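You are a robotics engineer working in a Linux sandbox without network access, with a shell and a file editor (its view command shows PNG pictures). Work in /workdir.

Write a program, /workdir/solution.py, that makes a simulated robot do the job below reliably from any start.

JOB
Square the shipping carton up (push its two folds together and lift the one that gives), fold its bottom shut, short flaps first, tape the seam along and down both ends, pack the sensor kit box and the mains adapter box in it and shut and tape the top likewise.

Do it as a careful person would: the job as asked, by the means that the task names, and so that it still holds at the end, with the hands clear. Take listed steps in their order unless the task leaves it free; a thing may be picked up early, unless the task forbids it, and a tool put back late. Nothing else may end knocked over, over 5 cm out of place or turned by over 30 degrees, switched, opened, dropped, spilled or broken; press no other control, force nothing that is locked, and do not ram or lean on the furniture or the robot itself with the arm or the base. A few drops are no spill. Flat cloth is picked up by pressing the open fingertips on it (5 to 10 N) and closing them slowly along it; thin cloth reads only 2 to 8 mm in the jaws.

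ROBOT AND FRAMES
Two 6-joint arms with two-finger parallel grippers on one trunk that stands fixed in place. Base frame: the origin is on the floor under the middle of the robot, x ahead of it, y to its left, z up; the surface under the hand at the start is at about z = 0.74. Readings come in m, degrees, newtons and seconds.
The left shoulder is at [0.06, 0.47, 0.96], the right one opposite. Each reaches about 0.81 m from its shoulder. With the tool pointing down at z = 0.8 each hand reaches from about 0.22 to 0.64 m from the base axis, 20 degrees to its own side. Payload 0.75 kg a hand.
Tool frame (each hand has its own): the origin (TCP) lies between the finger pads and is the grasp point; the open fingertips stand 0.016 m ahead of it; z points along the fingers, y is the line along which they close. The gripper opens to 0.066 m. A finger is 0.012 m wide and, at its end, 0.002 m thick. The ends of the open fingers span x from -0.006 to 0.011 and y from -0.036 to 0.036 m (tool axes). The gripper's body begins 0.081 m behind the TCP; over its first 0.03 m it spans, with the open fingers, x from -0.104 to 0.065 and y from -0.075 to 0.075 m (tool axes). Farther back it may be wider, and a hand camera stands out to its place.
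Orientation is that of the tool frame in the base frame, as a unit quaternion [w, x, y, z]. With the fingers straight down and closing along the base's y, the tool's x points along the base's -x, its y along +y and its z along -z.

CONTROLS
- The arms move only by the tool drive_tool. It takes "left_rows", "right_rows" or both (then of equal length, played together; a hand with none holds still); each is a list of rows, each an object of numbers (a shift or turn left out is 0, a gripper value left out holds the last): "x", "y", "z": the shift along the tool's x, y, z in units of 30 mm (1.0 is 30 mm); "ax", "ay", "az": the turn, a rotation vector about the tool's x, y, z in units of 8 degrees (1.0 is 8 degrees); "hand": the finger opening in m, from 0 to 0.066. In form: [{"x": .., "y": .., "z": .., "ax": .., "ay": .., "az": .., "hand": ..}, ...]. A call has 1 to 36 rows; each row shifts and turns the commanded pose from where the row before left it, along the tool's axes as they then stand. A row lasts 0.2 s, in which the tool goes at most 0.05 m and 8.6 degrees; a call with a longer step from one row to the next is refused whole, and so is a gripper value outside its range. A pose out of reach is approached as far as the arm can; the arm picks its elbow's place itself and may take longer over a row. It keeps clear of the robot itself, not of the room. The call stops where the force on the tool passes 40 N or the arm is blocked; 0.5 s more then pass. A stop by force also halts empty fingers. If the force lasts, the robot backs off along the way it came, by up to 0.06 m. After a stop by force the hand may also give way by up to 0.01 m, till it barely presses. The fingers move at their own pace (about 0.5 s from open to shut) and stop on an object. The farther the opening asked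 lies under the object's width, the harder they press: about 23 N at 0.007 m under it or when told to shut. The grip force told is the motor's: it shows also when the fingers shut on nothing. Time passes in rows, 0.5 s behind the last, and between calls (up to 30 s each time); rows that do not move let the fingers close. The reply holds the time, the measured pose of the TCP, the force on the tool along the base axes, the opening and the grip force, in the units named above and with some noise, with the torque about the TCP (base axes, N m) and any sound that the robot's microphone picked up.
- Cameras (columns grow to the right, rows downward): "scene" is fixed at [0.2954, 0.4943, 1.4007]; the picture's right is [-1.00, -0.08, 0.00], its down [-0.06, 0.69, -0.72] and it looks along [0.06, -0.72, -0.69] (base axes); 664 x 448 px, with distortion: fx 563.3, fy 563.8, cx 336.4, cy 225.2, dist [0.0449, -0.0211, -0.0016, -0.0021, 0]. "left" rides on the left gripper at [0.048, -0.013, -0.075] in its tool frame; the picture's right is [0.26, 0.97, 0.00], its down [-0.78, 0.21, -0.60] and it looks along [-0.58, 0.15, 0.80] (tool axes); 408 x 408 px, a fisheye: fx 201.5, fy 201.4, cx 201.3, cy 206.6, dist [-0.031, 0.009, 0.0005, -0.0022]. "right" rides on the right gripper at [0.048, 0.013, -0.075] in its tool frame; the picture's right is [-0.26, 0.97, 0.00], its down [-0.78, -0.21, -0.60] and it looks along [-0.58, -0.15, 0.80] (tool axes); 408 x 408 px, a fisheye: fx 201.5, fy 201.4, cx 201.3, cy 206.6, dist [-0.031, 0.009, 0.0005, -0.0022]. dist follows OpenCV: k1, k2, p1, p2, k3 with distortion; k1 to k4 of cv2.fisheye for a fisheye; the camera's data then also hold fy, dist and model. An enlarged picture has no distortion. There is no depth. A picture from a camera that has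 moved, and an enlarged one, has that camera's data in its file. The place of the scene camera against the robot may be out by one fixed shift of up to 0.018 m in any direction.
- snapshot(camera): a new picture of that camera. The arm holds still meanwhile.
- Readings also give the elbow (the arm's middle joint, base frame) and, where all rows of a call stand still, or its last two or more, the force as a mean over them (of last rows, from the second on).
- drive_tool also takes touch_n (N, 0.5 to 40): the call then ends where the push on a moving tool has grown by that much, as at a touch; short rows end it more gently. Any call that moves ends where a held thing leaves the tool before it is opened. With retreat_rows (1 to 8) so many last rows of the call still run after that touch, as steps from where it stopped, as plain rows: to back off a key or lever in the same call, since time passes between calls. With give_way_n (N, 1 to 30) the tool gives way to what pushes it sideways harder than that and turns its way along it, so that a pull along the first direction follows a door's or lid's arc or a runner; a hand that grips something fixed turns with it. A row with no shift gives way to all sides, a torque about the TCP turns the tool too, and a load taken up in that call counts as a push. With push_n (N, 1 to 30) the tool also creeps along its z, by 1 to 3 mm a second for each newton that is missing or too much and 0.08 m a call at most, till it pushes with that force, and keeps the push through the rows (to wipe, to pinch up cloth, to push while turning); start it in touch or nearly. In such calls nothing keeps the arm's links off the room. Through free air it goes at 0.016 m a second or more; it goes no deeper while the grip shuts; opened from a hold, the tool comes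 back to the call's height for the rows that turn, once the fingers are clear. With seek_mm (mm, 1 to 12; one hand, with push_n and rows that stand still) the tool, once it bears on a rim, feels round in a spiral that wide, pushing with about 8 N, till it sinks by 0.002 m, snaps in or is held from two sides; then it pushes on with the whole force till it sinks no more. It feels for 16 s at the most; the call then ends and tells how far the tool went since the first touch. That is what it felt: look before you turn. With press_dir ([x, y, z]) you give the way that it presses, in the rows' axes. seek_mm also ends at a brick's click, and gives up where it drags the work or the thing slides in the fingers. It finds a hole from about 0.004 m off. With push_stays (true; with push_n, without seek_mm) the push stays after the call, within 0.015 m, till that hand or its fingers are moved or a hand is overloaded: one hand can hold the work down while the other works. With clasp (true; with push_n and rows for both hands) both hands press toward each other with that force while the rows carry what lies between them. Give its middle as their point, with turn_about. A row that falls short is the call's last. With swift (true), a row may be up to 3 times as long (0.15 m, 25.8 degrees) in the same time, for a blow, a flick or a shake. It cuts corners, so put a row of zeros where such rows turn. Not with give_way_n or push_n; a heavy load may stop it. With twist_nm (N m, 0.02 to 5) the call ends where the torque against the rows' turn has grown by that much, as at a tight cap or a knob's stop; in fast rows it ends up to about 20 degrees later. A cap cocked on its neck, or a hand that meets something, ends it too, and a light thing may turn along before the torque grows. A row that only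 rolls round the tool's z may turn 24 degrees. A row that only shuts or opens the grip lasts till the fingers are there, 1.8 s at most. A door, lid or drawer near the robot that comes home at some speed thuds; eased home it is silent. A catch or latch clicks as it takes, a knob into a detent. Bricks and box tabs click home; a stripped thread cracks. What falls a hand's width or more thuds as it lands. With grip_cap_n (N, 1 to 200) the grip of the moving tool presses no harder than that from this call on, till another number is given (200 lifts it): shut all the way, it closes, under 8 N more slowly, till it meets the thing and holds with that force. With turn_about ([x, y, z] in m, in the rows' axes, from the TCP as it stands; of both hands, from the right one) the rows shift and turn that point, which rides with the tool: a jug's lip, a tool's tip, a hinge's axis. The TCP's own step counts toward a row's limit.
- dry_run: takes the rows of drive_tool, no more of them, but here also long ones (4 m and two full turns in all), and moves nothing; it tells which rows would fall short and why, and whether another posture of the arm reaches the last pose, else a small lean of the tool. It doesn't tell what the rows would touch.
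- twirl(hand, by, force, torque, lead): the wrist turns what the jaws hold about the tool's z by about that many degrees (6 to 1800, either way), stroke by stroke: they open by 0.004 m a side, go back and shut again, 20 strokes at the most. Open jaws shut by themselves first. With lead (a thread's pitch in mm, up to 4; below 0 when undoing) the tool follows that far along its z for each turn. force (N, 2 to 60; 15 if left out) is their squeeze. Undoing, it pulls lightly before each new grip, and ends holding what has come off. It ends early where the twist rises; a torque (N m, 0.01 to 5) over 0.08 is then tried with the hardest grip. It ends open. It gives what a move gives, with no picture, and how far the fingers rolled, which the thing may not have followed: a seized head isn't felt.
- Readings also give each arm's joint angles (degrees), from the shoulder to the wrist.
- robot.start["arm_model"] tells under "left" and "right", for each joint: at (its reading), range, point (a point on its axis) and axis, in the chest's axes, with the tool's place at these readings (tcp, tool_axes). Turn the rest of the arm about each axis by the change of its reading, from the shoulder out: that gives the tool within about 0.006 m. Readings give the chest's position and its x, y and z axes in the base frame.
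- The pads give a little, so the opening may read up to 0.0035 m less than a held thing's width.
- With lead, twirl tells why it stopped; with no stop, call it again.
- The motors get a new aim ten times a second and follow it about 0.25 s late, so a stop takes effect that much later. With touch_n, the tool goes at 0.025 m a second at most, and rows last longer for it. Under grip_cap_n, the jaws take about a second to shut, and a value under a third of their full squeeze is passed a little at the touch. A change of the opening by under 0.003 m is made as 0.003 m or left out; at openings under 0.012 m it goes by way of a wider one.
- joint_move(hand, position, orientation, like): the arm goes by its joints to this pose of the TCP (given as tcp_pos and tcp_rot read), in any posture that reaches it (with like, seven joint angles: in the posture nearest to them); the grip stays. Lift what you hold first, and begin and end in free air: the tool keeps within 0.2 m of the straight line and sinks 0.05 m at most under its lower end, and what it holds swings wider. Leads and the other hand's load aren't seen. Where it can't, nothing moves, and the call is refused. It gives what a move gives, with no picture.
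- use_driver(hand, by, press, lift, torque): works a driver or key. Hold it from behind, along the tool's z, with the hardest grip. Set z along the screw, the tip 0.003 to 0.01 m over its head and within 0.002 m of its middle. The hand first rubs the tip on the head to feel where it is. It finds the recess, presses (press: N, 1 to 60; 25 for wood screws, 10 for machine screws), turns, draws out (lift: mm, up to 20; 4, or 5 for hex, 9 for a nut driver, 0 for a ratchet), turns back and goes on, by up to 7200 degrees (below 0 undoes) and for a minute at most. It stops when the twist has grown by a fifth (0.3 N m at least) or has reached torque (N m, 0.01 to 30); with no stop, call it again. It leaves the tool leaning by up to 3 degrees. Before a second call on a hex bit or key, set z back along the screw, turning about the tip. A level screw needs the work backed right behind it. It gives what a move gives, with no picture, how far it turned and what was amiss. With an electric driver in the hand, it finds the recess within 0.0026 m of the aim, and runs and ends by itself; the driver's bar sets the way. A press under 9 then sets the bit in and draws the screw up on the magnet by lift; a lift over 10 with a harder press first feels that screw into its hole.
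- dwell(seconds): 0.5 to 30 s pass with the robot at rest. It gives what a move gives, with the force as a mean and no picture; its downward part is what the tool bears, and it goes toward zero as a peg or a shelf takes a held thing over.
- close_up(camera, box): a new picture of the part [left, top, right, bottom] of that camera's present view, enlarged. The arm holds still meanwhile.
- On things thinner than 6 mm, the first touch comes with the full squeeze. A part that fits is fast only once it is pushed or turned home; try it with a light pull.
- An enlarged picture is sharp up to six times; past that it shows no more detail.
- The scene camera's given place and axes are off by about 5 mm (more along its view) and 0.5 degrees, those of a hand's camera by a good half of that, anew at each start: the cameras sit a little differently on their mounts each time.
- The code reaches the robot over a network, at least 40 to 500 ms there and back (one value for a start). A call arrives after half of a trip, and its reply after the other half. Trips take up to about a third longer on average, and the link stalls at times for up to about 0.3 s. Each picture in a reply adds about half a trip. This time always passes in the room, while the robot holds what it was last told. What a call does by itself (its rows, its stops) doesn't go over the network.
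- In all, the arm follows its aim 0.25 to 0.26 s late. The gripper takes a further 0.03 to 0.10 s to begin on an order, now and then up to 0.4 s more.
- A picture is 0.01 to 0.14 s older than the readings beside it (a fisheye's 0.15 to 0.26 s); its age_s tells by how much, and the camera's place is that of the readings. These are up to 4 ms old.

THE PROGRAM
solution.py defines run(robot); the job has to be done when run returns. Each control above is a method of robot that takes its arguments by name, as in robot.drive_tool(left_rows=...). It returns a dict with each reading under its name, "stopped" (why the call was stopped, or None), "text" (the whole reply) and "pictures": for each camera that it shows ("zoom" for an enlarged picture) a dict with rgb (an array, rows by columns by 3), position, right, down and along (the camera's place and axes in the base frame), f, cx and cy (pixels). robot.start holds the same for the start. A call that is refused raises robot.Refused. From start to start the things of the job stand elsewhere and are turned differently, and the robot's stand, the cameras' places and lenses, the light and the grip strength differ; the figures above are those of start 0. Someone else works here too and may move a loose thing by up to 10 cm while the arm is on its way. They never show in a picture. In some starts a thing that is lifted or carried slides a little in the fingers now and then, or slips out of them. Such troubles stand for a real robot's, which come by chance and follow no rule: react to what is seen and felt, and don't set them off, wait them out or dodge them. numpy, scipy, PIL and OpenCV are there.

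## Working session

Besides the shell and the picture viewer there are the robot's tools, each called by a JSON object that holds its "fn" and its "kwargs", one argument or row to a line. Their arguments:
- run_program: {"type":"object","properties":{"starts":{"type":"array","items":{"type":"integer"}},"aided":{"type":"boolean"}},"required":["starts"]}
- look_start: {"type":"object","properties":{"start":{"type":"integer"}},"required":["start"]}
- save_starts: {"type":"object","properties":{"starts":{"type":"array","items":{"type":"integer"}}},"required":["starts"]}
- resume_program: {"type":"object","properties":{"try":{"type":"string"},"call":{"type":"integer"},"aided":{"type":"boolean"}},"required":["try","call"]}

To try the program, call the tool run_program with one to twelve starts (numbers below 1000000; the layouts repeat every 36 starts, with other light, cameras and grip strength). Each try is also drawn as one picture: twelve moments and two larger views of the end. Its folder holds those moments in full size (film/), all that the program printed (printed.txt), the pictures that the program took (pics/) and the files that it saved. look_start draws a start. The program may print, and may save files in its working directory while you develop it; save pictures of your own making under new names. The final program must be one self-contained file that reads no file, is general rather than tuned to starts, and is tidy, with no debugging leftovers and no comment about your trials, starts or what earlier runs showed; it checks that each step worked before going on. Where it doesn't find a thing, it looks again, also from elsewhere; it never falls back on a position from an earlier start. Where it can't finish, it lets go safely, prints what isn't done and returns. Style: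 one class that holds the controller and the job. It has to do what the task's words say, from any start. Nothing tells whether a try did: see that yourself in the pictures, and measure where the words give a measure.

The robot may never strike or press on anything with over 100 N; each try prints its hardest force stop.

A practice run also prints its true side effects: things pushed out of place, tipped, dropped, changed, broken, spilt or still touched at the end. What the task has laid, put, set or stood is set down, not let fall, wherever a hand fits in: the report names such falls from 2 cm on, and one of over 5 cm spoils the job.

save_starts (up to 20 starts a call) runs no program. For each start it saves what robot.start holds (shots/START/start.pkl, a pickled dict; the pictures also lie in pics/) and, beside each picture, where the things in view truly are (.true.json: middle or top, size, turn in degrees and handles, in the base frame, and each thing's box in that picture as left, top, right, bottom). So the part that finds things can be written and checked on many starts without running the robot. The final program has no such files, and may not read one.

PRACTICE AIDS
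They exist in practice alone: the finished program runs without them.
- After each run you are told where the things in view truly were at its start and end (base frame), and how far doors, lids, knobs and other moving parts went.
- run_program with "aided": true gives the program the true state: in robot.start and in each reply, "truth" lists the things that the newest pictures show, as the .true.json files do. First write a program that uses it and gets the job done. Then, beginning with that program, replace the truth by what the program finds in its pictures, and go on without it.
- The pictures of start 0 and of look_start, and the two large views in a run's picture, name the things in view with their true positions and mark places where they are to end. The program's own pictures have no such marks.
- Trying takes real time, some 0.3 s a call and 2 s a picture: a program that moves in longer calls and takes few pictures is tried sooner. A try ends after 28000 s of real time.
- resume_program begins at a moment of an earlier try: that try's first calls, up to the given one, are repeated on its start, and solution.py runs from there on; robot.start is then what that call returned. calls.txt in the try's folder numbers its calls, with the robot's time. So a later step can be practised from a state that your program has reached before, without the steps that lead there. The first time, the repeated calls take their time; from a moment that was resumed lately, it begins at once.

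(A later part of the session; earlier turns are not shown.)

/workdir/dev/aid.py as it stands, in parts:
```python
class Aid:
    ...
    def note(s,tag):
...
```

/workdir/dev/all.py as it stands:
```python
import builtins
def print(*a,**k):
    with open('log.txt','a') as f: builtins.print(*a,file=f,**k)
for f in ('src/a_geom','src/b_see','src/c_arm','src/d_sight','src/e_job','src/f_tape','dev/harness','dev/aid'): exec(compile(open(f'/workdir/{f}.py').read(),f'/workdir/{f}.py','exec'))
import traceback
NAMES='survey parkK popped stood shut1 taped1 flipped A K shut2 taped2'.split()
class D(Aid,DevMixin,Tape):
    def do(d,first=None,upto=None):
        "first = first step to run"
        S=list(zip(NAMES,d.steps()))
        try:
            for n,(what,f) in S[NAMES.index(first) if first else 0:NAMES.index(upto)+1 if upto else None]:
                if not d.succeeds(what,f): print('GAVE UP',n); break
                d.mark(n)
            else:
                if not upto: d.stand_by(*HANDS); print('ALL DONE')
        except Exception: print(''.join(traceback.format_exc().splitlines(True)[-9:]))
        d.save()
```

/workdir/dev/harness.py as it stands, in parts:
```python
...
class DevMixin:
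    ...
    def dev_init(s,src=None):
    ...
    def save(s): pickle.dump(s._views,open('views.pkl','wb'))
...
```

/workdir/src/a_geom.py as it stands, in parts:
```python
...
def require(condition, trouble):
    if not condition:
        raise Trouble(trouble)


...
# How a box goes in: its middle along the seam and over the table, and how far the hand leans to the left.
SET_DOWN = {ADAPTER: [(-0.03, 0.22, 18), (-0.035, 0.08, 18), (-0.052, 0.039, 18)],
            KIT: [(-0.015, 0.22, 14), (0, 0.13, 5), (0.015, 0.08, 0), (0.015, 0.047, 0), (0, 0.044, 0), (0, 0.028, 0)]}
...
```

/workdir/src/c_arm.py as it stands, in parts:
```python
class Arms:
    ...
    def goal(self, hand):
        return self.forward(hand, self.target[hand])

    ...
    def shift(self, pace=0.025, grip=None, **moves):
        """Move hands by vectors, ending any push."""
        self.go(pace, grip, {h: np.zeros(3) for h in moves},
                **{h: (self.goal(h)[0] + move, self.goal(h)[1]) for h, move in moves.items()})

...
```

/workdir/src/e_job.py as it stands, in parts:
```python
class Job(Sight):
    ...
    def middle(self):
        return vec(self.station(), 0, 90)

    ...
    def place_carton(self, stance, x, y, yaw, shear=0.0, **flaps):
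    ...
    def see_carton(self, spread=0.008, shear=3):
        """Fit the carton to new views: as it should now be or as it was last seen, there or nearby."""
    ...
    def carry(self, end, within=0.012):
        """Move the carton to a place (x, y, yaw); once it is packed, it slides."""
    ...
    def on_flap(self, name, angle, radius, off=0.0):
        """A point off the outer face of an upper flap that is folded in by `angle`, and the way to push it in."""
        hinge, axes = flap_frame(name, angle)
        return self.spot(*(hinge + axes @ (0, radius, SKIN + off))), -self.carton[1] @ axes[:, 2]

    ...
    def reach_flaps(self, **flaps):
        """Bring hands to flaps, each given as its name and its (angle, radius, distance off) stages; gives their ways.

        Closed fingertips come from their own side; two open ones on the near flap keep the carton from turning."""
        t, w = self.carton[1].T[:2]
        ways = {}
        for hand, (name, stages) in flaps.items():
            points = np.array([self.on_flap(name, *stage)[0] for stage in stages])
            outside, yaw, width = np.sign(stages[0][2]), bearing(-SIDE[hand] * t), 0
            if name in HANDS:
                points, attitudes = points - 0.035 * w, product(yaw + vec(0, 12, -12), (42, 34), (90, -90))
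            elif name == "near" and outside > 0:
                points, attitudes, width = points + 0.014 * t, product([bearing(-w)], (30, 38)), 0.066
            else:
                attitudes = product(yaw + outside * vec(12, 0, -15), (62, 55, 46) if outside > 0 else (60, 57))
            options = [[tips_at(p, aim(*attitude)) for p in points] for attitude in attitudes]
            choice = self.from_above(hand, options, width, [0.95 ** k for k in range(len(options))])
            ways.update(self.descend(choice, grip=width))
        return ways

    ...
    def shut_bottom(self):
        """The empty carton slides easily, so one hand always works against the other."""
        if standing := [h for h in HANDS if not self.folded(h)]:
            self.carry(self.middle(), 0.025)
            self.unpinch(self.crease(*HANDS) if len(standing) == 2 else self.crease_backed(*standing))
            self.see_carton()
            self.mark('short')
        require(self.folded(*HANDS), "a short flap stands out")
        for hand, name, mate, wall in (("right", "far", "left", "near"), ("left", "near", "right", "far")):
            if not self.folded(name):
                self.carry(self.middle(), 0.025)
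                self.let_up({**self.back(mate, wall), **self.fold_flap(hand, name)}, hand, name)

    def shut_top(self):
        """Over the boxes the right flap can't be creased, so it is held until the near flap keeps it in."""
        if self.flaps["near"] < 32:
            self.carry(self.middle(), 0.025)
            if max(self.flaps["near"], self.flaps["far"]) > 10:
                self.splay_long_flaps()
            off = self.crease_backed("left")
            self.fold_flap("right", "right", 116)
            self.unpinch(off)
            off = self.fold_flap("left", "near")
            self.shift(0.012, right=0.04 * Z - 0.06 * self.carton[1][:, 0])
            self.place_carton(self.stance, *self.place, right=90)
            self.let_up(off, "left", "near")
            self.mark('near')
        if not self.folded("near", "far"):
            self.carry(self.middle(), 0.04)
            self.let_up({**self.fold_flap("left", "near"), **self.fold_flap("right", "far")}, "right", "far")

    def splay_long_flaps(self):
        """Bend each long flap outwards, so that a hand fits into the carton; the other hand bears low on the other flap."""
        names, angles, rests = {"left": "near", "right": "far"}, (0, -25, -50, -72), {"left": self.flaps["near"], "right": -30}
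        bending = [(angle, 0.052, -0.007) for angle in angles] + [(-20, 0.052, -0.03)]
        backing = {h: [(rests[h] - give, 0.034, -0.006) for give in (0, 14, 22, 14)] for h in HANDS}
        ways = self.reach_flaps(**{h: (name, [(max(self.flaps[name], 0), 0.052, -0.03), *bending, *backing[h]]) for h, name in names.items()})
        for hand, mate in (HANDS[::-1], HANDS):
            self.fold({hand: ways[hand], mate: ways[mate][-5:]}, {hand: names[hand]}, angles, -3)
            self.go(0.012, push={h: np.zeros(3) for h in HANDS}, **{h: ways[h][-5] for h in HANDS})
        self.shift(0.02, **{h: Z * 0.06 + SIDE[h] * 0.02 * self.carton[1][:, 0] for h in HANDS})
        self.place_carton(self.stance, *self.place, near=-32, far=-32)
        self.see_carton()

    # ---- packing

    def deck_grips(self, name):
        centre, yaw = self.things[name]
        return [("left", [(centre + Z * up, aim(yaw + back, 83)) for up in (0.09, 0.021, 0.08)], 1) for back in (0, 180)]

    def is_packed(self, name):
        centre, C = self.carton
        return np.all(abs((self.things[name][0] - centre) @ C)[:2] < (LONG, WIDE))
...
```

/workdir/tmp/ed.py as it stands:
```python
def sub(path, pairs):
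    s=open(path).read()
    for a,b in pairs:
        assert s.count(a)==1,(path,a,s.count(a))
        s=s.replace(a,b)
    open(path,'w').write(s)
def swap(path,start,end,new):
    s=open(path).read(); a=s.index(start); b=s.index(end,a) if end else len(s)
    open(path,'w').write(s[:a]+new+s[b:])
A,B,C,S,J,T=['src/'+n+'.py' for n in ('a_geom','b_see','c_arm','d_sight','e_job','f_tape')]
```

```bash
cd /workdir; cat src/f_tape.py
```

```text
class Tape(Job):
    # ---- the tape gun

    def gun_choice(self, centre, yaw):
        G = turn(2, yaw)
        options = [("right", [(centre + G @ GRASP + Z * up, turn(2, skew) @ G @ GUN_TOOL) for up in (0.06, 0, 0.06)],
                    0.9 ** abs(skew)) for skew in (0, 3, -3, 6, -6, 9, -9)]
        return self.choose(options, [GUN, "handle", "table", "load"], 0.06, bends=(1,))

    def hold_gun(self, offset, axes):
        self.gun_in_hand = self.gun_seen = offset, axes
        self.hold("right", GUN, offset, axes, GUN_BALLS)
        self.working_point["right"] = offset + axes @ ROLLER

    def see_gun_in_hand(self):
        """Measure where the gun's origin and its axes lie in the tool's frame; tells whether it showed well."""
        view, (p, R) = dict(self.look("right"), slopes=np.zeros((6, 12))), self.pose("right")
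        scatter = block_diag(np.diag([0.007, 0.001, 0.006, 1.5, 6, 2]) ** 2, self.doubt)

        def held(v):
            spin = axes @ rotation(np.radians(v[3:6]))
            return offset + axes @ (v[:3] + GRASP) - spin @ GRASP, spin

        best = 0.6
        for droop, (offset, axes) in product((0, 8, -8, 16), (self.gun_seen, self.gun_in_hand)):
            values, _, quality = self.fit([view], lambda v: gun_shape(p + R @ held(v)[0], R @ held(v)[1]),
                                          vec(0, 0, 0, 0, droop, 0), scatter, (45, 22, 10, 4))
            if 'DRAW' in globals() and (quality > best or not droop and best == 0.6): self._hand = values[:6] * (1000, 1000, 1000, 1, 1, 1), quality
            if quality > best:
                best, self.gun_seen = quality, held(values)
            if best > 0.7:
                break
        return best > 0.6

    def close_on_handle(self, way):
        self.go(0.015, right=blend(way[0], way[1], 0.6))
        self.settle("right")
        self.go(0.01, right=way[1])
        self.settle("right")
        self.grip(right=0)
        if abs(self.opening("right") - 0.0215) > 0.004:
            self.release("right", 0.06)
            raise Trouble("the grip on the tape gun missed")
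        del self.solids[GUN], self.solids["handle"]

    def handle_error(self):
        """How far the handle shows from its noted place when the gun's height and tilt are left free."""
        centre, yaw = self.things[GUN]

        def lying(v):
            return centre + v[:3], turn(2, yaw) @ rotation(np.radians(v[3:]))

        values, quality = self.locate([self.look("right")], lambda v: gun_shape(*lying(v)), np.zeros(6), (0.01, 0.01, 0.008, 2, 2, 3))
        origin, G = lying(values)
        if 'DRAW' in globals(): print('   handle', ((origin + (G - turn(2, yaw)) @ GRASP - centre) * 1000).round(), round(quality, 2))
        return (origin - centre + (G - turn(2, yaw)) @ GRASP) * (quality > 0.65)

    def take_gun(self):
        self.come_to(GUN, lambda: self.gun_choice(*self.things[GUN]), 0.06)
        hand, way = self.gun_choice(*self.things[GUN])[:2]
        self.gun_home = self.gun_home or self.things[GUN]
        require(hand and self.lie == "face up", "the tape gun can't be gripped as it lies")
        error = self.handle_error()
        self.close_on_handle([(p + error, R) for p, R in way])
        self.hold_gun(-GUN_TOOL.T @ GRASP, GUN_TOOL.T)
        self.go(0.015, right=way[2])

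    def return_gun(self):
        """Lay the gun back. Its head droops in the fingers, and is turned level again as it meets the table."""
        centre, yaw = self.gun_home
        way = self.approach(self.gun_choice(centre, yaw))["right"]
        self.note("gun over")
        self.go(0.008, right=way[1], push={"right": -2 * Z})
        self.release("right", 0.06)
        self.lie = "face up"
        self.note_place(GUN, (*centre[:2], yaw))
        self.go(0.015, right=way[2], push={"right": np.zeros(3)})
        if self.recheck(GUN, [self.look("right")]) < 0.03 and self.lie == "face up":
            self.gun_home = None

    def lay_gun_flat(self):
        """Tip a gun that stands on its edge onto its side with a fingertip, face up if there is room."""
        centre, yaw = self.things[GUN]
        G = turn(2, yaw) @ LIES[self.lie][0]
        top = vec(*(centre + G @ ROLL)[:2], TABLE + 0.095)
        options = [("right", [tips_at(top + side * G[:, 2] * off + Z * up, aim(bearing(top - self.shoulder["right"]), pitch))
                              for off, up in ((0.055, 0.05), (0.055, 0), (-0.035, 0), (-0.035, 0.06))], merit)
                   for (side, merit), pitch in product(((1, 1), (-1, 0.3)), (80, 60, 45))]
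        way = self.approach(self.choose(options, [GUN, "handle"], 0), grip=0)["right"]
        self.go(0.008, right=way[1:])

    def hang_gun(self):
        """Lift the gun by the end of its handle, so that it swings down between the fingers."""
        for _ in range(2):
            centre, yaw = self.things[GUN]
            G = turn(2, yaw) @ LIES[self.lie][0]
            end, options = centre + G @ TAIL, []
            for back, pitch, inward in product((0, 180), (90, 72, 55), (0, 0.08, 0.16)):
                R, upright = aim(yaw + back, pitch), aim(yaw + back, 90)
                top = end + unit((self.shoulder["right"] + 0.3 * X - end) * (1, 1, 0)) * inward + Z * 0.29
                options.append(("right", [(end - 0.07 * R[:, 2], R), (end, R), (end + 0.2 * Z, R), (top, upright)], pitch / 90 - inward))
            way = self.approach(self.choose(options, [GUN, "handle", "table"], 0.06), grip=0.06)["right"]
            if self.recheck(GUN, [self.look("right")]) < 0.006:
                break
        self.close_on_handle(way)
        side = np.sign(G[:, 1] @ way[1][1][:, 1])
        axes = np.column_stack([Z, side * Y, -side * X])
        self.hold_gun(-axes @ TAIL, axes)
        self.go(0.012, right=way[2:])

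    def lay_hanging_gun(self):
        """Set the hanging gun's nose on the table near its place, and lower its handle so that it lies face up."""
        (centre, yaw), options = self.gun_home, []
        for nearer, turned in product((0.02, 0.06, 0.1), (0, 12, -12)):
            G = turn(2, yaw + turned)
            nose = centre + G @ (NOSE - nearer * X)
            R = G @ turn(1, 90) @ self.gun_in_hand[1].T
            way = [(nose + G @ turn(1, angle) @ (TAIL - NOSE) + Z * up, R)
                   for angle, up in ((85, 0.025), (85, 0), (70, 0), (52, 0), (34, 0), (16, 0), (0, 0), (0, 0.08))]
            options.append(("right", way, 1 - nearer - abs(turned) / 200))
        way = self.approach(self.choose(options, ["load", "table"], 0.06))["right"]
        self.note("gun hangs")
        self.go(0.01, right=way[1:-1], push={"right": -2 * Z})
        self.release("right", 0.06)
        self.go(0.015, right=way[-1], push={"right": np.zeros(3)})

    def put_gun_back(self):
        """Lay the gun back in its place, from the hand or from wherever it has fallen."""
        for _ in range(8):
            if not self.gun_home:
                return
            if "right" in self.held:
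                hanging = self.gun_in_hand[1][2, 0] > 0.99
                self.lay_hanging_gun() if hanging else self.return_gun()
                continue
            self.find(GUN, self.overview("right"))
            self.note("gun found")
            if not self.lie.startswith("face"):
                self.lay_gun_flat()
            elif self.lie == "face up" and self.gun_choice(*self.things[GUN])[3] > 3:
                self.take_gun()
            else:
                self.hang_gun()
        require(not self.gun_home, "the tape gun isn't back in its place")

    # ---- taping

    def roller_at(self, along, up, lean):
        """The right hand's pose with the roller's axle at a place over the seam and the handle leaning ahead."""
        t, w = self.carton[1].T[:2]
        offset, axes = self.gun_in_hand
        tool = rotation(w * np.radians(lean)) @ np.column_stack([-Z, -t, w]) @ axes.T
        return self.spot(along, self.steer, up) - tool @ (offset + axes @ ROLLER), tool

    def holding_choice(self):
        """A way for the left hand to press both long flaps down, then to move aside and hold the carton by its rim."""
        yaw = self.place[2] + 180
        ways = [[tips_at(self.spot(along, across, HIGH_HINGE + SKIN + up), aim(yaw + swing, pitch))
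                 for along, across, up, swing, pitch in ((0.01, 0, 0.08, 0, first), (0.01, 0, 0.04, 0, first), (0.01, 0, 0, 0, first),
                                                         (0.01, 0, 0.03, 0, first), (0.07, -0.03, 0.048, 0, first),
                                                         (0.055, -0.052, 0.033, -48, 45), (0.055, -0.052, 0, -48, 45),
                                                         (0.055, -0.06, 0.05, -48, 45))] for first in (50, 57, 44)]
        return self.on_carton("left", ways, 0.06, [1, 0.9, 0.8])

    def taping_choice(self):
        way = [self.roller_at(*stage[:3]) for stage in TAPE_START + TAPE_UP + TAPE_ON + TAPE_OFF + TAPE_DOWN + TAPE_CLEAR]
        return self.choose([("right", way, 1)], ["carton", *FLAPS], 0.02, bends=(1,))

    def taping_place(self):
        """The place and turn of the carton at which both arms can best tape it."""
        start, best = self.place.copy(), (0, None)
        sagged = GUN_TOOL.T @ turn(1, 10)
        self.gun_in_hand = -sagged @ GRASP, sagged
        for yaw, y, x in product((127, 122, 132), (-0.155, -0.135, -0.175), self.station() + vec(0, 0.025, -0.025)):
            self.place_carton(self.stance, x, y, yaw)
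            score = min(self.taping_choice()[3], self.holding_choice()[3], 8)
            if score > best[0]:
                score = min(score, least(self.carry_choices(start, self.place, 0.01)))
                if 'DRAW' in globals(): print('   station', self.place, round(score, 1))
                best = max(best, (score, (x, y, yaw)), key=lambda option: option[0])
            if best[0] >= 8:
                break
        self.place_carton(self.stance, *start)
        if best[1] is None:
            raise Trouble("no room to tape the carton")
        return best[1]

    def roll(self, stages):
        """Take the roller through its stages. While the tape hangs on the carton, only a lost gun ends this."""
        t, bend = self.carton[1][:, 0], np.sign(self.target["right"][4])
        for along, up, lean, ahead, upward in stages:
            for change in (0, -2, 2, -4, 4, -7, 7):
                try:
                    self.go(0.006, left=self.goal("left"), right=self.roller_at(along, up, lean + change),
                            push={"left": self.push["left"] * Z - 0.6 * ahead * t, "right": ahead * t + upward * Z})
                    break
                except Trouble:
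                    require(not self.has_lost("right"), "the tape gun has slipped out")
                    if self.inverse("right", self.roller_at(along, up, lean + change), bend) is not None:
                        break
            self.note(f"roll {along} {up} {lean} {change}")

    def roller_place(self):
        """Where the roller last showed: along the seam, beside it, and above the carton's middle."""
        (offset, axes), (p, R) = self.gun_seen, self.pose("right")
        return (p + R @ (offset + axes @ ROLLER) - self.carton[0]) @ self.carton[1]

    def follow_seam(self, stages):
        """Roll through stages, and steer the roller back to the seam after each; gives its place on the carton."""
        for stage in stages:
            before = self.roller_place()[2]
            self.heard = ""
            self.roll([stage])
            seen = self.see_gun_in_hand()
            along, aside, up = self.roller_place()
            self.steer = np.clip(self.steer - 0.6 * aside * seen, -0.016, 0.016)
            self.note(f"steer {along * 1000:.0f} {aside * 1000:.0f} {up * 1000:.0f} > {self.steer * 1000:.0f} |")
            self.rips += self.heard.count("rip")
            self.torn |= "snap" in self.heard and min(before, up) > 0.005
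            if along < stage[0] - 0.045:
                self.roll([(along, 0.1, stage[2] / 2, 0, 0), TAPE_CLEAR[-1]])
                raise Trouble("the roller is stuck")
        return along, aside, up

    def tape_wall(self, stages):
        """Roll along an end wall; ease off and do it again while the roll stays silent or the roller ends beside the seam."""
        steer, (first, height, tilt, _, _) = self.steer, stages[0]
        for again in range(3):
            if again:
                self.steer = steer
                self.follow_seam([(1.1 * first, height, tilt, 0, 0)])
            before = self.rips
            _, aside, _ = self.follow_seam([(along, up, lean, ahead * self.firmness, upward) for along, up, lean, ahead, upward in stages])
            if self.rips > before and abs(aside) < 0.01:
                break
            self.firmness = np.clip(self.firmness + (0.2 if abs(aside) < 0.01 else -0.15), 0.7, 1.5)

    def lay_strip(self):
        """Lay one strip up the right end, along the seam and down the left end."""
        for _ in range(3):
            self.approach(self.taping_choice(), exactly=False)
            if self.see_gun_in_hand():
                break
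            self.shift(right=0.05 * Z)
        else:
            raise Trouble("can't make out the tape gun in the hand")
        self.note("steer 0 0")
        self.hold_gun(*self.gun_seen)
        self.confirm_carton("left")
        hold = self.approach(self.holding_choice(), grip=0.06)["left"]
        self.go(0.01, left=hold[1])
        self.go(0.008, left=hold[2], push={"left": -10 * Z})
        self.place_carton(self.stance, *self.place, near=90, far=90)
        self.note("held")
        self.roll(TAPE_START[:1])
        self.settle("right")
        self.follow_seam(TAPE_START[1:])
        self.torn = False
        self.tape_wall(TAPE_UP)
        self.follow_seam(TAPE_ON)
        self.go(0.015, left=hold[3], push={"left": np.zeros(3)})
        self.go(0.015, {"left": 0}, left=hold[4:6])
        self.go(0.008, left=hold[6], push={"left": -11 * Z})
        self.mark('mid')
        top = self.follow_seam(TAPE_OFF)[2]
        for stage in TAPE_EDGE:
            if self.follow_seam([stage])[2] < top - 0.009:
                break
        self.tape_wall(TAPE_DOWN)
        self.mark('laid')

    def cut(self):
        """Lean the gun back onto its blade and draw it away; the roll is heard if the tape still hangs on."""
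        for more in (0, 3, 6):
            self.roll([(along, up, lean - more, *push) for along, up, lean, *push in TAPE_CUT])
            self.heard = ""
            self.roll(TAPE_CLEAR[:1])
            if "rip" not in self.heard.rpartition("snap")[2]:
                break
        self.roll(TAPE_CLEAR[1:])
        self.shift(0.015, left=Z * 0.05)

    def is_taped(self):
        """Whether the tape lies on both long flaps all along the seam, and down both ends."""
        seam = np.any([self.shows_tape(view, SEAM) for view in self.views], 0)
        ends = [self.shows_tape(view, [(SIDE[view["hand"]] * (LONG + SKIN), 0, up) for up in (0.038, 0.026)]) for view in self.views]
        if 'DRAW' in globals(): print('   tape', seam * 1, np.array(ends).ravel() * 1)
        return min(self.flaps["near"], self.flaps["far"]) > 68 and seam.all() and np.all(ends)

    def tape(self):
        if not self.strip_laid:
            self.steer = 0.0
            self.carry(self.taping_place())
            self.mark('carried')
            self.take_gun()
            self.lay_strip()
            self.cut()
            self.strip_laid = True
        self.put_gun_back()
        self.see_carton()
        self.strip_laid = False
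        if self.torn or not self.is_taped():
            self.firmness = min(self.firmness + 0.15, 1.5)
            raise Trouble("the tape broke on the way" if self.torn else "the tape doesn't lie right")

    # ---- the job

    def recover(self):
        """After a mishap, get both hands free and empty, and see how things stand."""
        lost = [(h, thing["name"]) for h, thing in self.held.items() if self.has_lost(h)]
        for hand, name in lost:
            self.release(hand)
        self.back_off()
        for hand in [h for h, thing in self.held.items() if thing["name"] in BOXES]:
            self.put_on_deck(hand)
        self.put_gun_back()
        if self.stance in ("inverted", "upright"):
            self.see_carton()
        for name in self.things.keys() & BOXES.keys() - self.solids.keys() - self.packed:
            self.find(name)

    def succeeds(self, what, step):
        for attempt in range(ATTEMPTS):
            try:
                if attempt:
                    self.recover()
                step()
                return True
            except (Trouble, self.robot.Refused) as trouble:
                print(f"Could not {what}: {trouble}.")
                self.note("trouble")
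        with suppress(Trouble):
            self.recover()
        return False

    def steps(self):
        return [("look over the table", self.survey),
                ("set the two boxes aside", self.clear_table),
                ("square the carton up", self.square_up),
                ("stand it on its top", self.stand_up),
                ("fold its bottom shut", self.shut_bottom),
                ("tape its bottom", self.tape),
                ("turn it over", self.turn_over),
                (f"pack the {ADAPTER}", partial(self.pack, ADAPTER)),
                (f"pack the {KIT}", partial(self.pack, KIT)),
                ("fold its top shut", self.shut_top),
                ("tape its top", self.tape)]

    def work(self):
        steps = self.steps()
        while steps and self.succeeds(*steps[0]):
            self.mark(steps[0][0])
            del steps[0]
        for hand in HANDS:
            with suppress(Trouble):
                self.stand_by(hand)
        print("Not done: " + "; ".join(what for what, _ in steps) + "." if steps else "The carton is packed and taped.")
```

```bash
cd /workdir; cat > tmp/e.py <<'E'
from ed import *
swap(J,'    def splay_long_flaps(self):','    # ---- packing','''    def splay(self, hand, name, mate, other):
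        """Bend a long flap outwards, while the other hand bears low on the other flap."""
        angles, rest = (0, -25, -50, -72), self.flaps[other]
        backing = [(rest, 0.052, -0.025), *((rest - give, 0.034, -0.006) for give in GIVES)]
        bending = [(max(self.flaps[name], 0), 0.052, -0.025), *((angle, 0.052, -0.007) for angle in angles), (-20, 0.052, -0.03)]
        ways = self.reach_flaps(**{mate: (other, backing)})
        self.go(0.01, **{mate: ways[mate][1]})
        ways.update(self.reach_flaps(**{hand: (name, bending)}))
        self.fold(ways, {hand: name}, angles, -3)
        self.go(0.012, push={h: np.zeros(3) for h in HANDS}, **{hand: ways[hand][-1], mate: ways[mate][1]})
        self.shift(0.02, **{h: Z * 0.065 + SIDE[h] * 0.02 * self.carton[1][:, 0] for h in HANDS})
        self.place_carton(self.stance, *self.place, **{name: -30})
        self.see_carton()

    def splay_long_flaps(self):
        """Make room for a hand in the carton."""
        for roles in [("right", "far", "left", "near"), ("left", "near", "right", "far")] * 2:
            if self.flaps[roles[1]] > -19:
                self.carry(self.middle(), 0.025)
                self.splay(*roles)
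        require(max(self.flaps["near"], self.flaps["far"]) < -14, "the long flaps don't stay open")

''')
sub(J,[('''            self.carry(self.middle(), 0.025)
            if max(self.flaps["near"], self.flaps["far"]) > -18:
                self.splay_long_flaps()
            require(max(self.flaps["near"], self.flaps["far"]) < -18, "the long flaps don't stay open")
''','''            self.splay_long_flaps()
            self.carry(self.middle(), 0.025)
'''),
('''            self.carry(self.middle(), 0.025)
            if max(self.flaps["near"], self.flaps["far"]) > 10:
                self.splay_long_flaps()
''','''            if max(self.flaps["near"], self.flaps["far"]) > 10:
                self.splay_long_flaps()
            self.carry(self.middle(), 0.025)
'''),
('''attitudes = product(yaw + outside * vec(12, 0, -15), (62, 55, 46) if outside > 0 else (60, 57))''',
 '''attitudes = product(yaw + vec(12, 0, -15), (62, 55, 46)) if outside > 0 else product(yaw - vec(4, 9), (60, 57))''')])
sub(A,[('SET_DOWN = {','GIVES = (0, 14, 22, 14)\nSET_DOWN = {')])
E
PYTHONPATH=tmp python tmp/e.py
cat > solution.py <<'E'
exec(open('/workdir/dev/all.py').read())
class E(D):
    def fold(self, ways, names, angles, force):
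        push = {h: np.array([force * min(k, 1) * self.on_flap(names[h], min(angle, 90), 0)[1] for k, angle in enumerate(angles)]) for h in names}
        self.go(0.01, **{h: ways[h][1] for h in ways})
        self.note("fold 0")
        ways = {h: ways[h][1:len(angles) + 1] for h in ways}
        for h, mate in zip(HANDS, HANDS[::-1]):
            if h not in names:
                share = 0.5 if self.push[h].any() else 1
                ways[h], push[h] = ways.get(h, [self.goal(h)] * len(angles)), self.push[h] - push[mate] * (share, share, 0)
        for k in range(1,len(angles)):
            self.go(0.009, push={h:push[h][k] for h in push}, **{h:ways[h][k] for h in ways})
            self.note(f"fold {angles[k]}")
def run(robot):
    d=E(robot); d.dev_init('113'); d.verbose=('fold',)
    d.see_carton()
    d.splay_long_flaps()
E
tail -5 dev/all.py; grep -n "def dev_init" -A22 dev/harness.py | cut -c1-200
```

```text
                d.mark(n)
            else:
                if not upto: d.stand_by(*HANDS); print('ALL DONE')
        except Exception: print(''.join(traceback.format_exc().splitlines(True)[-9:]))
        d.save()
21:    def dev_init(s,src=None):
22-        s._truth={}; s._marks={}; s._views=[]; s._note(s.robot.start); s._t0=time.time()
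23-        if src:
24-            now=s.robot.start; best=(9e9,)
25-            for f in glob.glob(f'/workdir/runs/{src}*/marks.pkl'):
26-                try: M=pickle.load(open(f,'rb'))
27-                except Exception: continue
28-                for t,m in M.items():
29-                    if abs(t-now['time_s'])<15:
30-                        d=pickle.loads(m['d']); e=sum(np.abs(d['target'][h]-d['offset'][h]-s.reading(h)[0]).sum() for h in HANDS)+2*abs(t-now['time_s'])
31-                        if e<best[0]: best=e,f,t,M
32-            e,f,t,M=best
33-            print('restored',f.split('/')[3],M[t]['_name'],t,now['time_s'],round(e,1)); s.__dict__.update(pickle.loads(M[t]['d'])); s._marks={k:v for k,v in M.items() if k<=t}
34-            pickle.dump(s._marks,open('marks.pkl','wb'))
35-    def _note(s,r):
36-        for t in r.get('truth',[]) or []: s._truth[t['name']]=dict(t,_n=s._n)
37-    def call(s,name,**k):
38-        s._n+=1
39-        r=super().call(name,**k); s._note(r)
40-        ex=[l for l in r['text'].split('\n') if l and not l.startswith(('time_s','left_','right_','chest','left joints allow','right joints allow','stops so far')) and name not in ('close_up','snap
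41-        if ex and not (all(l.startswith('heard: rip') and 'snap' not in l for l in ex)): print(f'  !![{s._n}]',' / '.join(ex)[:200])
42-        return r
43-    def look(s,hand):
```

{"fn": "resume_program", "kwargs": {
  "try": "113_start14",
  "call": 328,
  "aided": true
}}

```text
start 14: the program ran to its end; ended at 714 s after 80 calls; force stops 0; side effects: pk node is still touched; pk adapter is still touched; picture: runs/119_start14/film.png
truly, at the start (base frame, m): sensor kit box middle [0.562, 0.087, 0.76], turned -118.0 degrees; shipping carton inside top [0.368, -0.139, 0.818], turned -82.0 degrees; mains adapter box middle [0.357, 0.054, 0.76], turned -177.0 degrees; shipping carton left bottom flap middle [0.323, -0.115, 0.748], turned to 0.0 degrees (shut 90.0, open 0.0); shipping carton front bottom flap middle [0.324, -0.145, 0.742], turned to 0.0 degrees (shut 90.0, open 0.0); shipping carton left wall middle [0.407, -0.103, 0.748], turned to 2.0 degrees (shut 90.0, open 0.0); shipping carton back bottom flap middle [0.345, -0.293, 0.751], turned to 0.0 degrees (shut 90.0, open 0.0); shipping carton back wall middle [0.433, -0.281, 0.751], turned to 178.0 degrees (shut 90.0, open 0.0); shipping carton right bottom flap middle [0.353, -0.323, 0.744], turned to -0.0 degrees (shut 90.0, open 0.0); shipping carton right wall middle [0.437, -0.311, 0.744], turned to 2.0 degrees (shut 90.0, open 0.0); shipping carton left top flap middle [0.492, -0.091, 0.748], turned to 0.0 degrees (shut 90.0, open 0.0); shipping carton front top flap middle [0.5, -0.12, 0.742], turned to 0.0 degrees (shut 90.0, open 0.0); shipping carton back top flap middle [0.521, -0.269, 0.751], turned to 0.0 degrees (shut 90.0, open 0.0); shipping carton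 right top flap middle [0.521, -0.299, 0.744], turned to -0.0 degrees (shut 90.0, open 0.0); blue patch lead middle [0.363, 0.222, 0.743]; blue patch plug middle [0.472, 0.198, 0.746], turned -90.0 degrees
truly, at the end (base frame, m): shipping carton middle [0.459, 0.011, 0.792], turned -87.0 degrees; sensor kit box middle [0.092, -0.046, 0.853], turned 180.0 degrees; shipping carton inside top [0.383, 0.007, 0.748], turned -87.0 degrees; mains adapter box middle [0.092, 0.085, 0.853], turned 179.0 degrees; shipping carton left top flap middle [0.377, 0.11, 0.877], turned to 0.4 degrees (shut 90.0, open 0.0); shipping carton right top flap middle [0.388, -0.103, 0.877], turned to 0.1 degrees (shut 90.0, open 0.0); shipping carton back top flap middle [0.295, -0.004, 0.88], turned to -17.7 degrees (shut 90.0, open 0.0); shipping carton left wall middle [0.377, 0.11, 0.792], turned to 87.4 degrees (shut 90.0, open 0.0); shipping carton right wall middle [0.388, -0.103, 0.792], turned to 87.4 degrees (shut 90.0, open 0.0); shipping carton back wall middle [0.306, -0.004, 0.792], turned to 92.6 degrees (shut 90.0, open 0.0); shipping carton front top flap middle [0.479, 0.012, 0.876], turned to -31.0 degrees (shut 90.0, open 0.0); blue patch lead middle [0.363, 0.222, 0.743]; shipping carton right bottom flap middle [0.385, -0.065, 0.746], turned to 89.7 degrees (shut 90.0, open 0.0); shipping carton left bottom flap middle [0.381, 0.072, 0.746], turned to 89.7 degrees (shut 90.0, open 0.0); shipping carton back bottom flap middle [0.344, -0.002, 0.742], turned to 90.0 degrees (shut 90.0, open 0.0); blue patch plug middle [0.472, 0.198, 0.746], turned -90.0 degrees
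truly, parts that move: shipping carton left bottom flap turns from 90 (shut) to 0 (open) degrees: 0 at the start, 0 to 89.9 on the way, 89.7 at the end; shipping carton front bottom flap turns from 90 (shut) to 0 (open) degrees: 0 at the start, 0 to 90.1 on the way, 90 at the end; shipping carton left wall turns from 90 (shut) to 0 (open) degrees: 2 at the start, 2 to 87.4 on the way, 87.4 at the end; shipping carton back bottom flap turns from 90 (shut) to 0 (open) degrees: 0 at the start, 0 to 90.2 on the way, 90 at the end; shipping carton back wall turns from 90 (shut) to 0 (open) degrees: 178 at the start, 92.6 to 178 on the way, 92.6 at the end; shipping carton right bottom flap turns from 90 (shut) to 0 (open) degrees: -0 at the start, -0 to 89.9 on the way, 89.7 at the end; shipping carton right wall turns from 90 (shut) to 0 (open) degrees: 2 at the start, 2 to 87.4 on the way, 87.4 at the end; shipping carton left top flap turns from 90 (shut) to 0 (open) degrees: 0 at the start, 0 to 0.4 on the way, 0.4 at the end
```

```bash
cd /workdir; cut -c1-220 runs/119*/log.txt; grep -n "def tbox" -A6 dev/*.py | cut -c1-200
```

```text
restored 113_start14 flipped 605.2 605.3 5.1
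[332] upr true 372 2 89 -2 -0 0 1 -0 | guess -0 0 0 | fit 8 1 -0 0 -0 -2 -0 -1 [0.64 0.64]
[344] fold 0 wall 87 l-0 r0 f-7 b-4 c=[0.364 0.01  0.792] yaw=97 tilt=90       l dp=[-0.  1.  2.] F=[ 4. -4. -1.] w=0.0 r dp=[-6.  5.  6.] F=[-8. -5.  0.] w=0.0
[346] fold -25 wall 87 l-0 r0 f-21 b-14 c=[0.368 0.01  0.793] yaw=96 tilt=90       l dp=[-1.  1.  2.] F=[ 8. -6. -2.] w=0.0 r dp=[-6.  6.  5.] F=[-13.  -4.   2.] w=0.0
[348] fold -50 wall 87 l-0 r0 f-43 b-15 c=[0.368 0.01  0.793] yaw=96 tilt=90       l dp=[3. 1. 2.] F=[ 9. -6. -1.] w=0.0 r dp=[-8.  8.  7.] F=[-10.  -5.   4.] w=0.0
[350] fold -72 wall 87 l-0 r0 f-65 b-11 c=[0.368 0.01  0.792] yaw=96 tilt=90       l dp=[2. 1. 2.] F=[-1.  4.  0.] w=0.0 r dp=[-9.  9.  8.] F=[-8. -2.  6.] w=0.0
[356] upr true 361 6 96 -2 -0 0 -1 -31 | guess 19 -3 -7 | fit 8 2 -0 0 0 1 -1 -1 [0.64 0.64]
[370] upr true 371 19 93 -2 0 0 -1 -31 | guess 19 -19 -3 | fit 5 1 0 0 -2 1 -1 -0 [0.65 0.66]
[385] upr true 386 1 89 -3 0 0 -1 -31 | guess 5 -1 1 | fit 5 0 1 1 -2 2 -1 1 [0.66 0.66]
[396] fold 0 wall 87 l0 r0 f-32 b-6 c=[0.384 0.002 0.793] yaw=90 tilt=90       l dp=[ 6.  2. -2.] F=[ 5. -4. -0.] w=0.0 r dp=[1. 1. 8.] F=[-1.  0.  1.] w=0.0
[398] fold -25 wall 87 l0 r0 f-51 b-20 c=[0.375 0.004 0.792] yaw=92 tilt=90       l dp=[-1. -0. -3.] F=[ 8. -6. -0.] w=0.0 r dp=[-0.  1.  9.] F=[-9. -5.  3.] w=0.0
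[400] fold -50 wall 87 l0 r0 f-56 b-26 c=[0.374 0.005 0.792] yaw=92 tilt=90       l dp=[10.  1.  6.] F=[ 9. -6.  4.] w=0.0 r dp=[ 1.  0. 10.] F=[-10.  -6.   3.] w=0.0
[402] fold -72 wall 87 l0 r0 f-55 b-41 c=[0.373 0.005 0.794] yaw=92 tilt=91       l dp=[17.  2. 10.] F=[ 6. -0. 11.] w=0.0 r dp=[ 2. -0.  9.] F=[1. 2. 2.] w=0.0
[408] upr true 382 4 93 -3 0 0 -18 -31 | guess 8 -2 -3 | fit 10 -1 -0 0 -2 -0 -4 -0 [0.64 0.64]
dev/harness.py:57:    def tbox(s):
dev/harness.py-58-        W={k:s._truth.get(f'shipping carton {k} wall') for k in('left','right','back')}
dev/harness.py-59-        if not (W['left'] and W['right']): return np.zeros(3),0
dev/harness.py-60-        a,b=vec(*W['left']['centre']),vec(*W['right']['centre'])
dev/harness.py-61-        return (a+b)/2,bearing(a-b)
dev/harness.py-62-    def fl(s,tag='',snap=True):
dev/harness.py-63-        if 'truth' not in s.state and not s._truth: return
```

```bash
cd /workdir; ls runs/119*/pics | head -40; python - <<'E'
import glob
from PIL import Image
f=sorted(glob.glob('/workdir/runs/119*/pics/*scene.png'))
print(len(f))
ims=[Image.open(x).crop((150,60,560,400)).resize((615,510),Image.LANCZOS) for x in f]
sel=[i for i in range(len(f))]
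print([x.split('/')[-1] for x in f])
W=Image.new('RGB',(615*3,510*2))
pick=[x for x in range(len(f))]
for k,i in enumerate([1,4,8,9,10,11][:6]):
    if i<len(ims): W.paste(ims[i],(615*(k%3),510*(k//3)))
W.save('/workdir/tmp/m.png')
E
```

```text
376_right.json
376_right.png
378_left.json
378_left.png
380_right.json
380_right.png
392_scene.json
392_scene.png
394_scene.json
394_scene.png
396_scene.json
396_scene.png
398_scene.json
398_scene.png
402_left.json
402_left.png
404_right.json
404_right.png
416_left.json
416_left.png
418_right.json
418_right.png
432_left.json
432_left.png
434_right.json
434_right.png
446_scene.json
446_scene.png
448_scene.json
448_scene.png
450_scene.json
450_scene.png
452_scene.json
452_scene.png
456_left.json
456_left.png
458_right.json
458_right.png
8
['392_scene.png', '394_scene.png', '396_scene.png', '398_scene.png', '446_scene.png', '448_scene.png', '450_scene.png', '452_scene.png']
```

View /workdir/tmp/m.png

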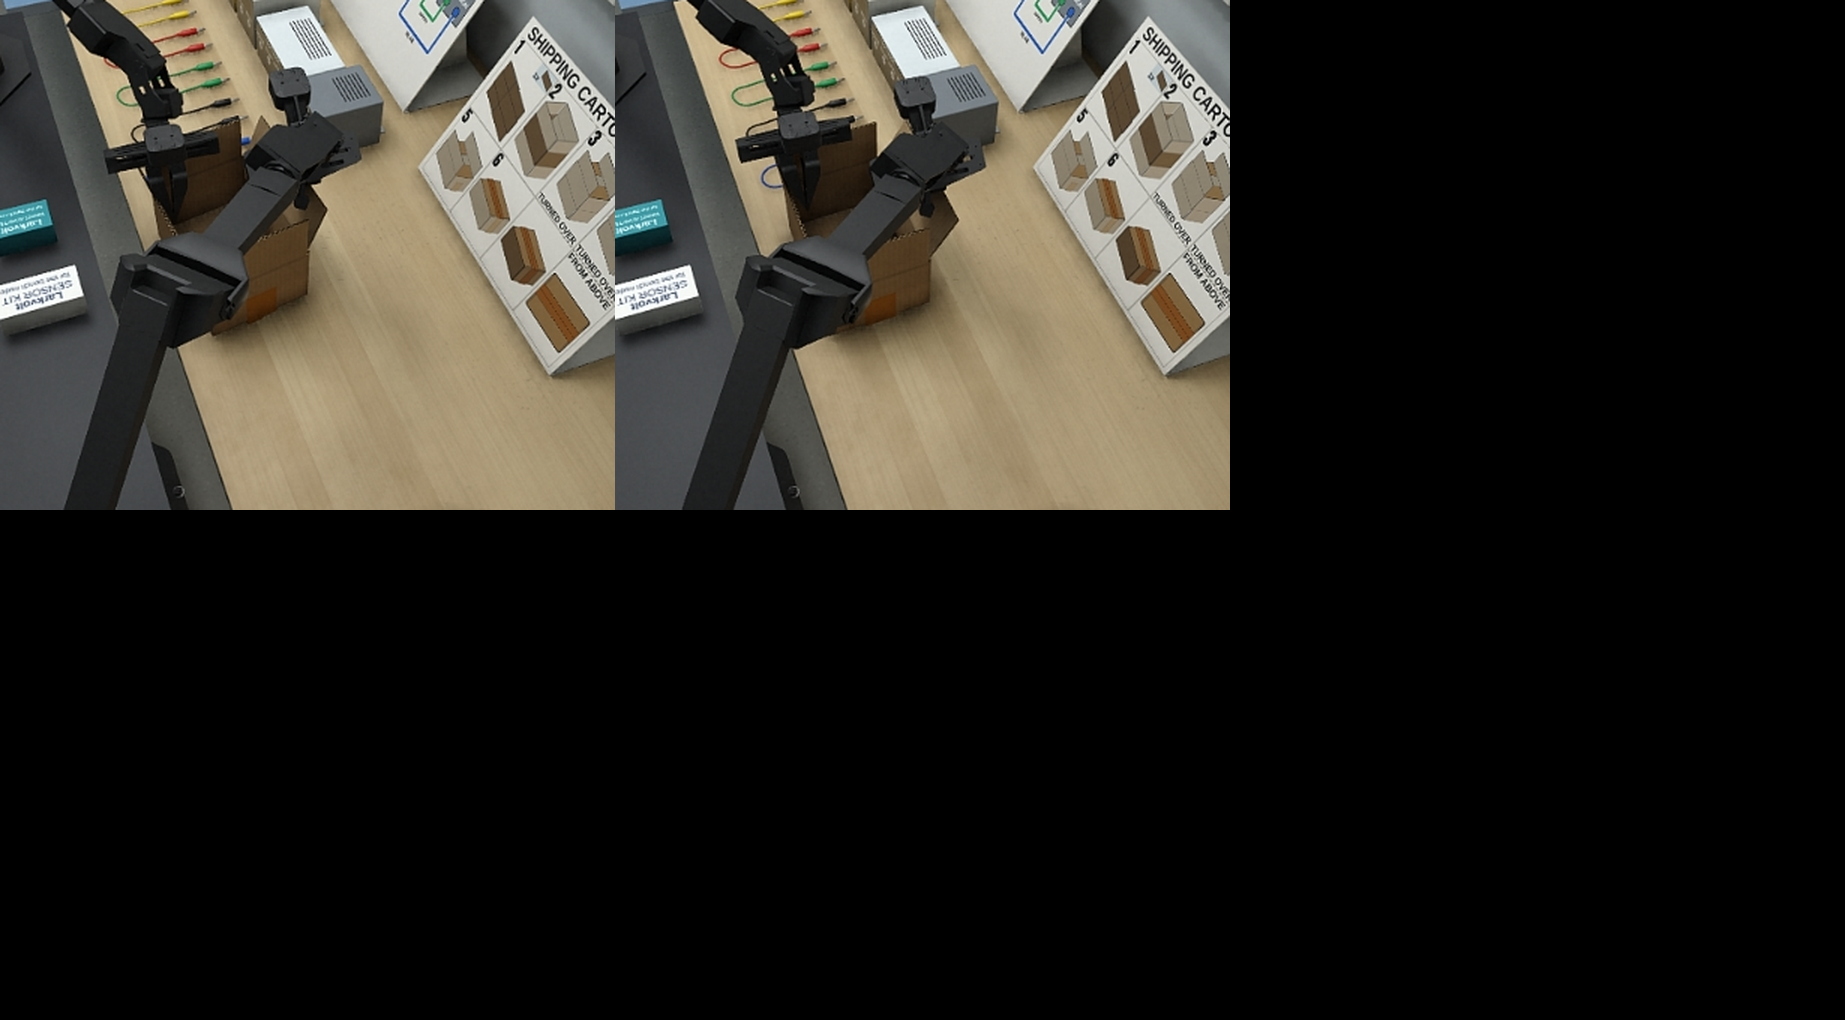

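```bash
cd /workdir; cat > tmp/e.py <<'E'
from ed import *
sub(J,[('(rest - give, 0.034, -0.006) for give in GIVES)]','(rest - give, 0.04, -0.006) for give in (0, 20, 28, 26))]'),
('((angle, 0.052, -0.007) for angle in angles), (-20, 0.052, -0.03)]\n        ways = self.reach_flaps(**{mate','((angle, 0.055, -0.007) for angle in angles), (-20, 0.052, -0.03)]\n        ways = self.reach_flaps(**{mate'),
('self.fold(ways, {hand: name}, angles, -3)','self.fold(ways, {hand: name}, angles, -3.7)'),
('''            if self.flaps[roles[1]] > -19:
                self.carry(self.middle(), 0.025)
''','''            if self.flaps[roles[1]] > (-22 if roles[1] == "far" else -15):
                self.carry(self.middle(), 0.04)
'''),
('require(max(self.flaps["near"], self.flaps["far"]) < -14,','require(self.flaps["near"] < -9 and self.flaps["far"] < -15,'),
('product(yaw - vec(4, 9), (60, 57))','product(yaw - vec(9, 5), (60, 57))')])
sub(A,[('GIVES = (0, 14, 22, 14)\n','')])
E
PYTHONPATH=tmp python tmp/e.py
```

```text
(no output)
```

{"fn": "resume_program", "kwargs": {
  "try": "113_start14",
  "call": 328,
  "aided": true
}}

```text
start 14: the program ran to its end; ended at 667 s after 53 calls; force stops 0; side effects: pk node is still touched; pk adapter is still touched; picture: runs/120_start14/film.png
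truly, at the start (base frame, m): sensor kit box middle [0.562, 0.087, 0.76], turned -118.0 degrees; shipping carton inside top [0.368, -0.139, 0.818], turned -82.0 degrees; mains adapter box middle [0.357, 0.054, 0.76], turned -177.0 degrees; shipping carton left bottom flap middle [0.323, -0.115, 0.748], turned to 0.0 degrees (shut 90.0, open 0.0); shipping carton front bottom flap middle [0.324, -0.145, 0.742], turned to 0.0 degrees (shut 90.0, open 0.0); shipping carton left wall middle [0.407, -0.103, 0.748], turned to 2.0 degrees (shut 90.0, open 0.0); shipping carton back bottom flap middle [0.345, -0.293, 0.751], turned to 0.0 degrees (shut 90.0, open 0.0); shipping carton back wall middle [0.433, -0.281, 0.751], turned to 178.0 degrees (shut 90.0, open 0.0); shipping carton right bottom flap middle [0.353, -0.323, 0.744], turned to -0.0 degrees (shut 90.0, open 0.0); shipping carton right wall middle [0.437, -0.311, 0.744], turned to 2.0 degrees (shut 90.0, open 0.0); shipping carton left top flap middle [0.492, -0.091, 0.748], turned to 0.0 degrees (shut 90.0, open 0.0); shipping carton front top flap middle [0.5, -0.12, 0.742], turned to 0.0 degrees (shut 90.0, open 0.0); shipping carton back top flap middle [0.521, -0.269, 0.751], turned to 0.0 degrees (shut 90.0, open 0.0); shipping carton right top flap middle [0.521, -0.299, 0.744], turned to -0.0 degrees (shut 90.0, open 0.0); blue patch lead middle [0.363, 0.222, 0.743]; blue patch plug middle [0.472, 0.198, 0.746], turned -90.0 degrees
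truly, at the end (base frame, m): shipping carton middle [0.438, 0.016, 0.792], turned -86.0 degrees; sensor kit box middle [0.092, -0.046, 0.853], turned 180.0 degrees; shipping carton inside top [0.362, 0.011, 0.748], turned -86.0 degrees; mains adapter box middle [0.092, 0.085, 0.853], turned 179.0 degrees; shipping carton left top flap middle [0.354, 0.114, 0.877], turned to -0.0 degrees (shut 90.0, open 0.0); shipping carton right top flap middle [0.37, -0.099, 0.877], turned to 0.1 degrees (shut 90.0, open 0.0); shipping carton back top flap middle [0.265, -0.003, 0.875], turned to -32.8 degrees (shut 90.0, open 0.0); shipping carton left wall middle [0.354, 0.114, 0.792], turned to 87.4 degrees (shut 90.0, open 0.0); shipping carton right wall middle [0.37, -0.099, 0.792], turned to 87.4 degrees (shut 90.0, open 0.0); shipping carton back wall middle [0.286, -0.001, 0.792], turned to 92.6 degrees (shut 90.0, open 0.0); shipping carton front top flap middle [0.459, 0.018, 0.875], turned to -33.6 degrees (shut 90.0, open 0.0); shipping carton right bottom flap middle [0.365, -0.061, 0.745], turned to 89.8 degrees (shut 90.0, open 0.0); shipping carton left bottom flap middle [0.359, 0.076, 0.745], turned to 89.8 degrees (shut 90.0, open 0.0); blue patch lead middle [0.363, 0.222, 0.743]; shipping carton back bottom flap middle [0.324, 0.001, 0.742], turned to 90.0 degrees (shut 90.0, open 0.0); shipping carton front bottom flap middle [0.4, 0.013, 0.742], turned to 90.1 degrees (shut 90.0, open 0.0)
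truly, parts that move: shipping carton left bottom flap turns from 90 (shut) to 0 (open) degrees: 0 at the start, 0 to 89.9 on the way, 89.8 at the end; shipping carton front bottom flap turns from 90 (shut) to 0 (open) degrees: 0 at the start, 0 to 90.1 on the way, 90.1 at the end; shipping carton left wall turns from 90 (shut) to 0 (open) degrees: 2 at the start, 2 to 87.4 on the way, 87.4 at the end; shipping carton back bottom flap turns from 90 (shut) to 0 (open) degrees: 0 at the start, 0 to 90.2 on the way, 90 at the end; shipping carton back wall turns from 90 (shut) to 0 (open) degrees: 178 at the start, 92.6 to 178 on the way, 92.6 at the end; shipping carton right bottom flap turns from 90 (shut) to 0 (open) degrees: -0 at the start, -0 to 89.9 on the way, 89.8 at the end; shipping carton right wall turns from 90 (shut) to 0 (open) degrees: 2 at the start, 2 to 87.4 on the way, 87.4 at the end; shipping carton left top flap turns from 90 (shut) to 0 (open) degrees: 0 at the start, 0 to 0 on the way, -0 at the end
```

```bash
cd /workdir; cut -c1-220 runs/120*/log.txt
```

```text
restored 113_start14 flipped 605.2 605.3 5.1
[332] upr true 372 2 89 -2 -0 0 1 -0 | guess -0 0 0 | fit 7 1 -0 0 -0 -2 -0 -1 [0.64 0.64]
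[345] fold 0 wall 87 l-0 r0 f-6 b-4 c=[0.365 0.01  0.792] yaw=95 tilt=90       l dp=[-2.  1.  1.] F=[ 3. -4. -1.] w=0.0 r dp=[-6.  4.  3.] F=[-8. -5.  0.] w=0.0
[347] fold -25 wall 87 l-0 r0 f-19 b-20 c=[0.372 0.009 0.793] yaw=94 tilt=90       l dp=[-0.  1. -0.] F=[10. -5. -3.] w=0.0 r dp=[-5.  3.  3.] F=[-13.  -5.   2.] w=0.0
[349] fold -50 wall 87 l-0 r0 f-45 b-19 c=[0.372 0.01  0.793] yaw=94 tilt=90       l dp=[4. 2. 1.] F=[10. -6.  1.] w=0.0 r dp=[-6.  5.  4.] F=[-12.  -5.   4.] w=0.0
[351] fold -72 wall 87 l-0 r0 f-69 b-19 c=[0.371 0.01  0.792] yaw=94 tilt=90       l dp=[2. 2. 1.] F=[ 3.  3. -3.] w=0.0 r dp=[-6.  5.  4.] F=[-8. -3.  6.] w=0.0
[357] upr true 366 5 93 -2 -0 0 -7 -34 | guess 13 -3 -4 | fit 4 0 0 -0 -2 1 -0 0 [0.66 0.62]
[369] fold 0 wall 87 l-0 r0 f-34 b-7 c=[0.366 0.005 0.792] yaw=93 tilt=90       l dp=[ 0. -0. -2.] F=[ 4. -6. -1.] w=0.0 r dp=[-1.  3.  4.] F=[-4. -4.  1.] w=0.0
[371] fold -25 wall 87 l-0 r0 f-54 b-21 c=[0.359 0.008 0.792] yaw=94 tilt=90       l dp=[-1.  1. -3.] F=[10. -5.  1.] w=0.0 r dp=[-1.  4.  6.] F=[-12.  -6.   1.] w=0.0
[373] fold -50 wall 87 l-0 r0 f-60 b-36 c=[0.359 0.008 0.792] yaw=94 tilt=90       l dp=[9. 2. 5.] F=[ 9. -2.  4.] w=0.0 r dp=[-2.  3.  8.] F=[-12.  -7.   3.] w=0.0
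[375] fold -72 wall 87 l-0 r0 f-61 b-69 c=[0.358 0.008 0.792] yaw=94 tilt=90       l dp=[5. 0. 3.] F=[ 5. -1.  7.] w=0.0 r dp=[-1.  3.  6.] F=[6. 8. 2.] w=0.0
[381] upr true 362 8 94 -2 -0 0 -33 -34 | guess 8 -2 -1 | fit 8 -0 -1 -0 -1 0 -0 -0 [0.67 0.6 ]
```

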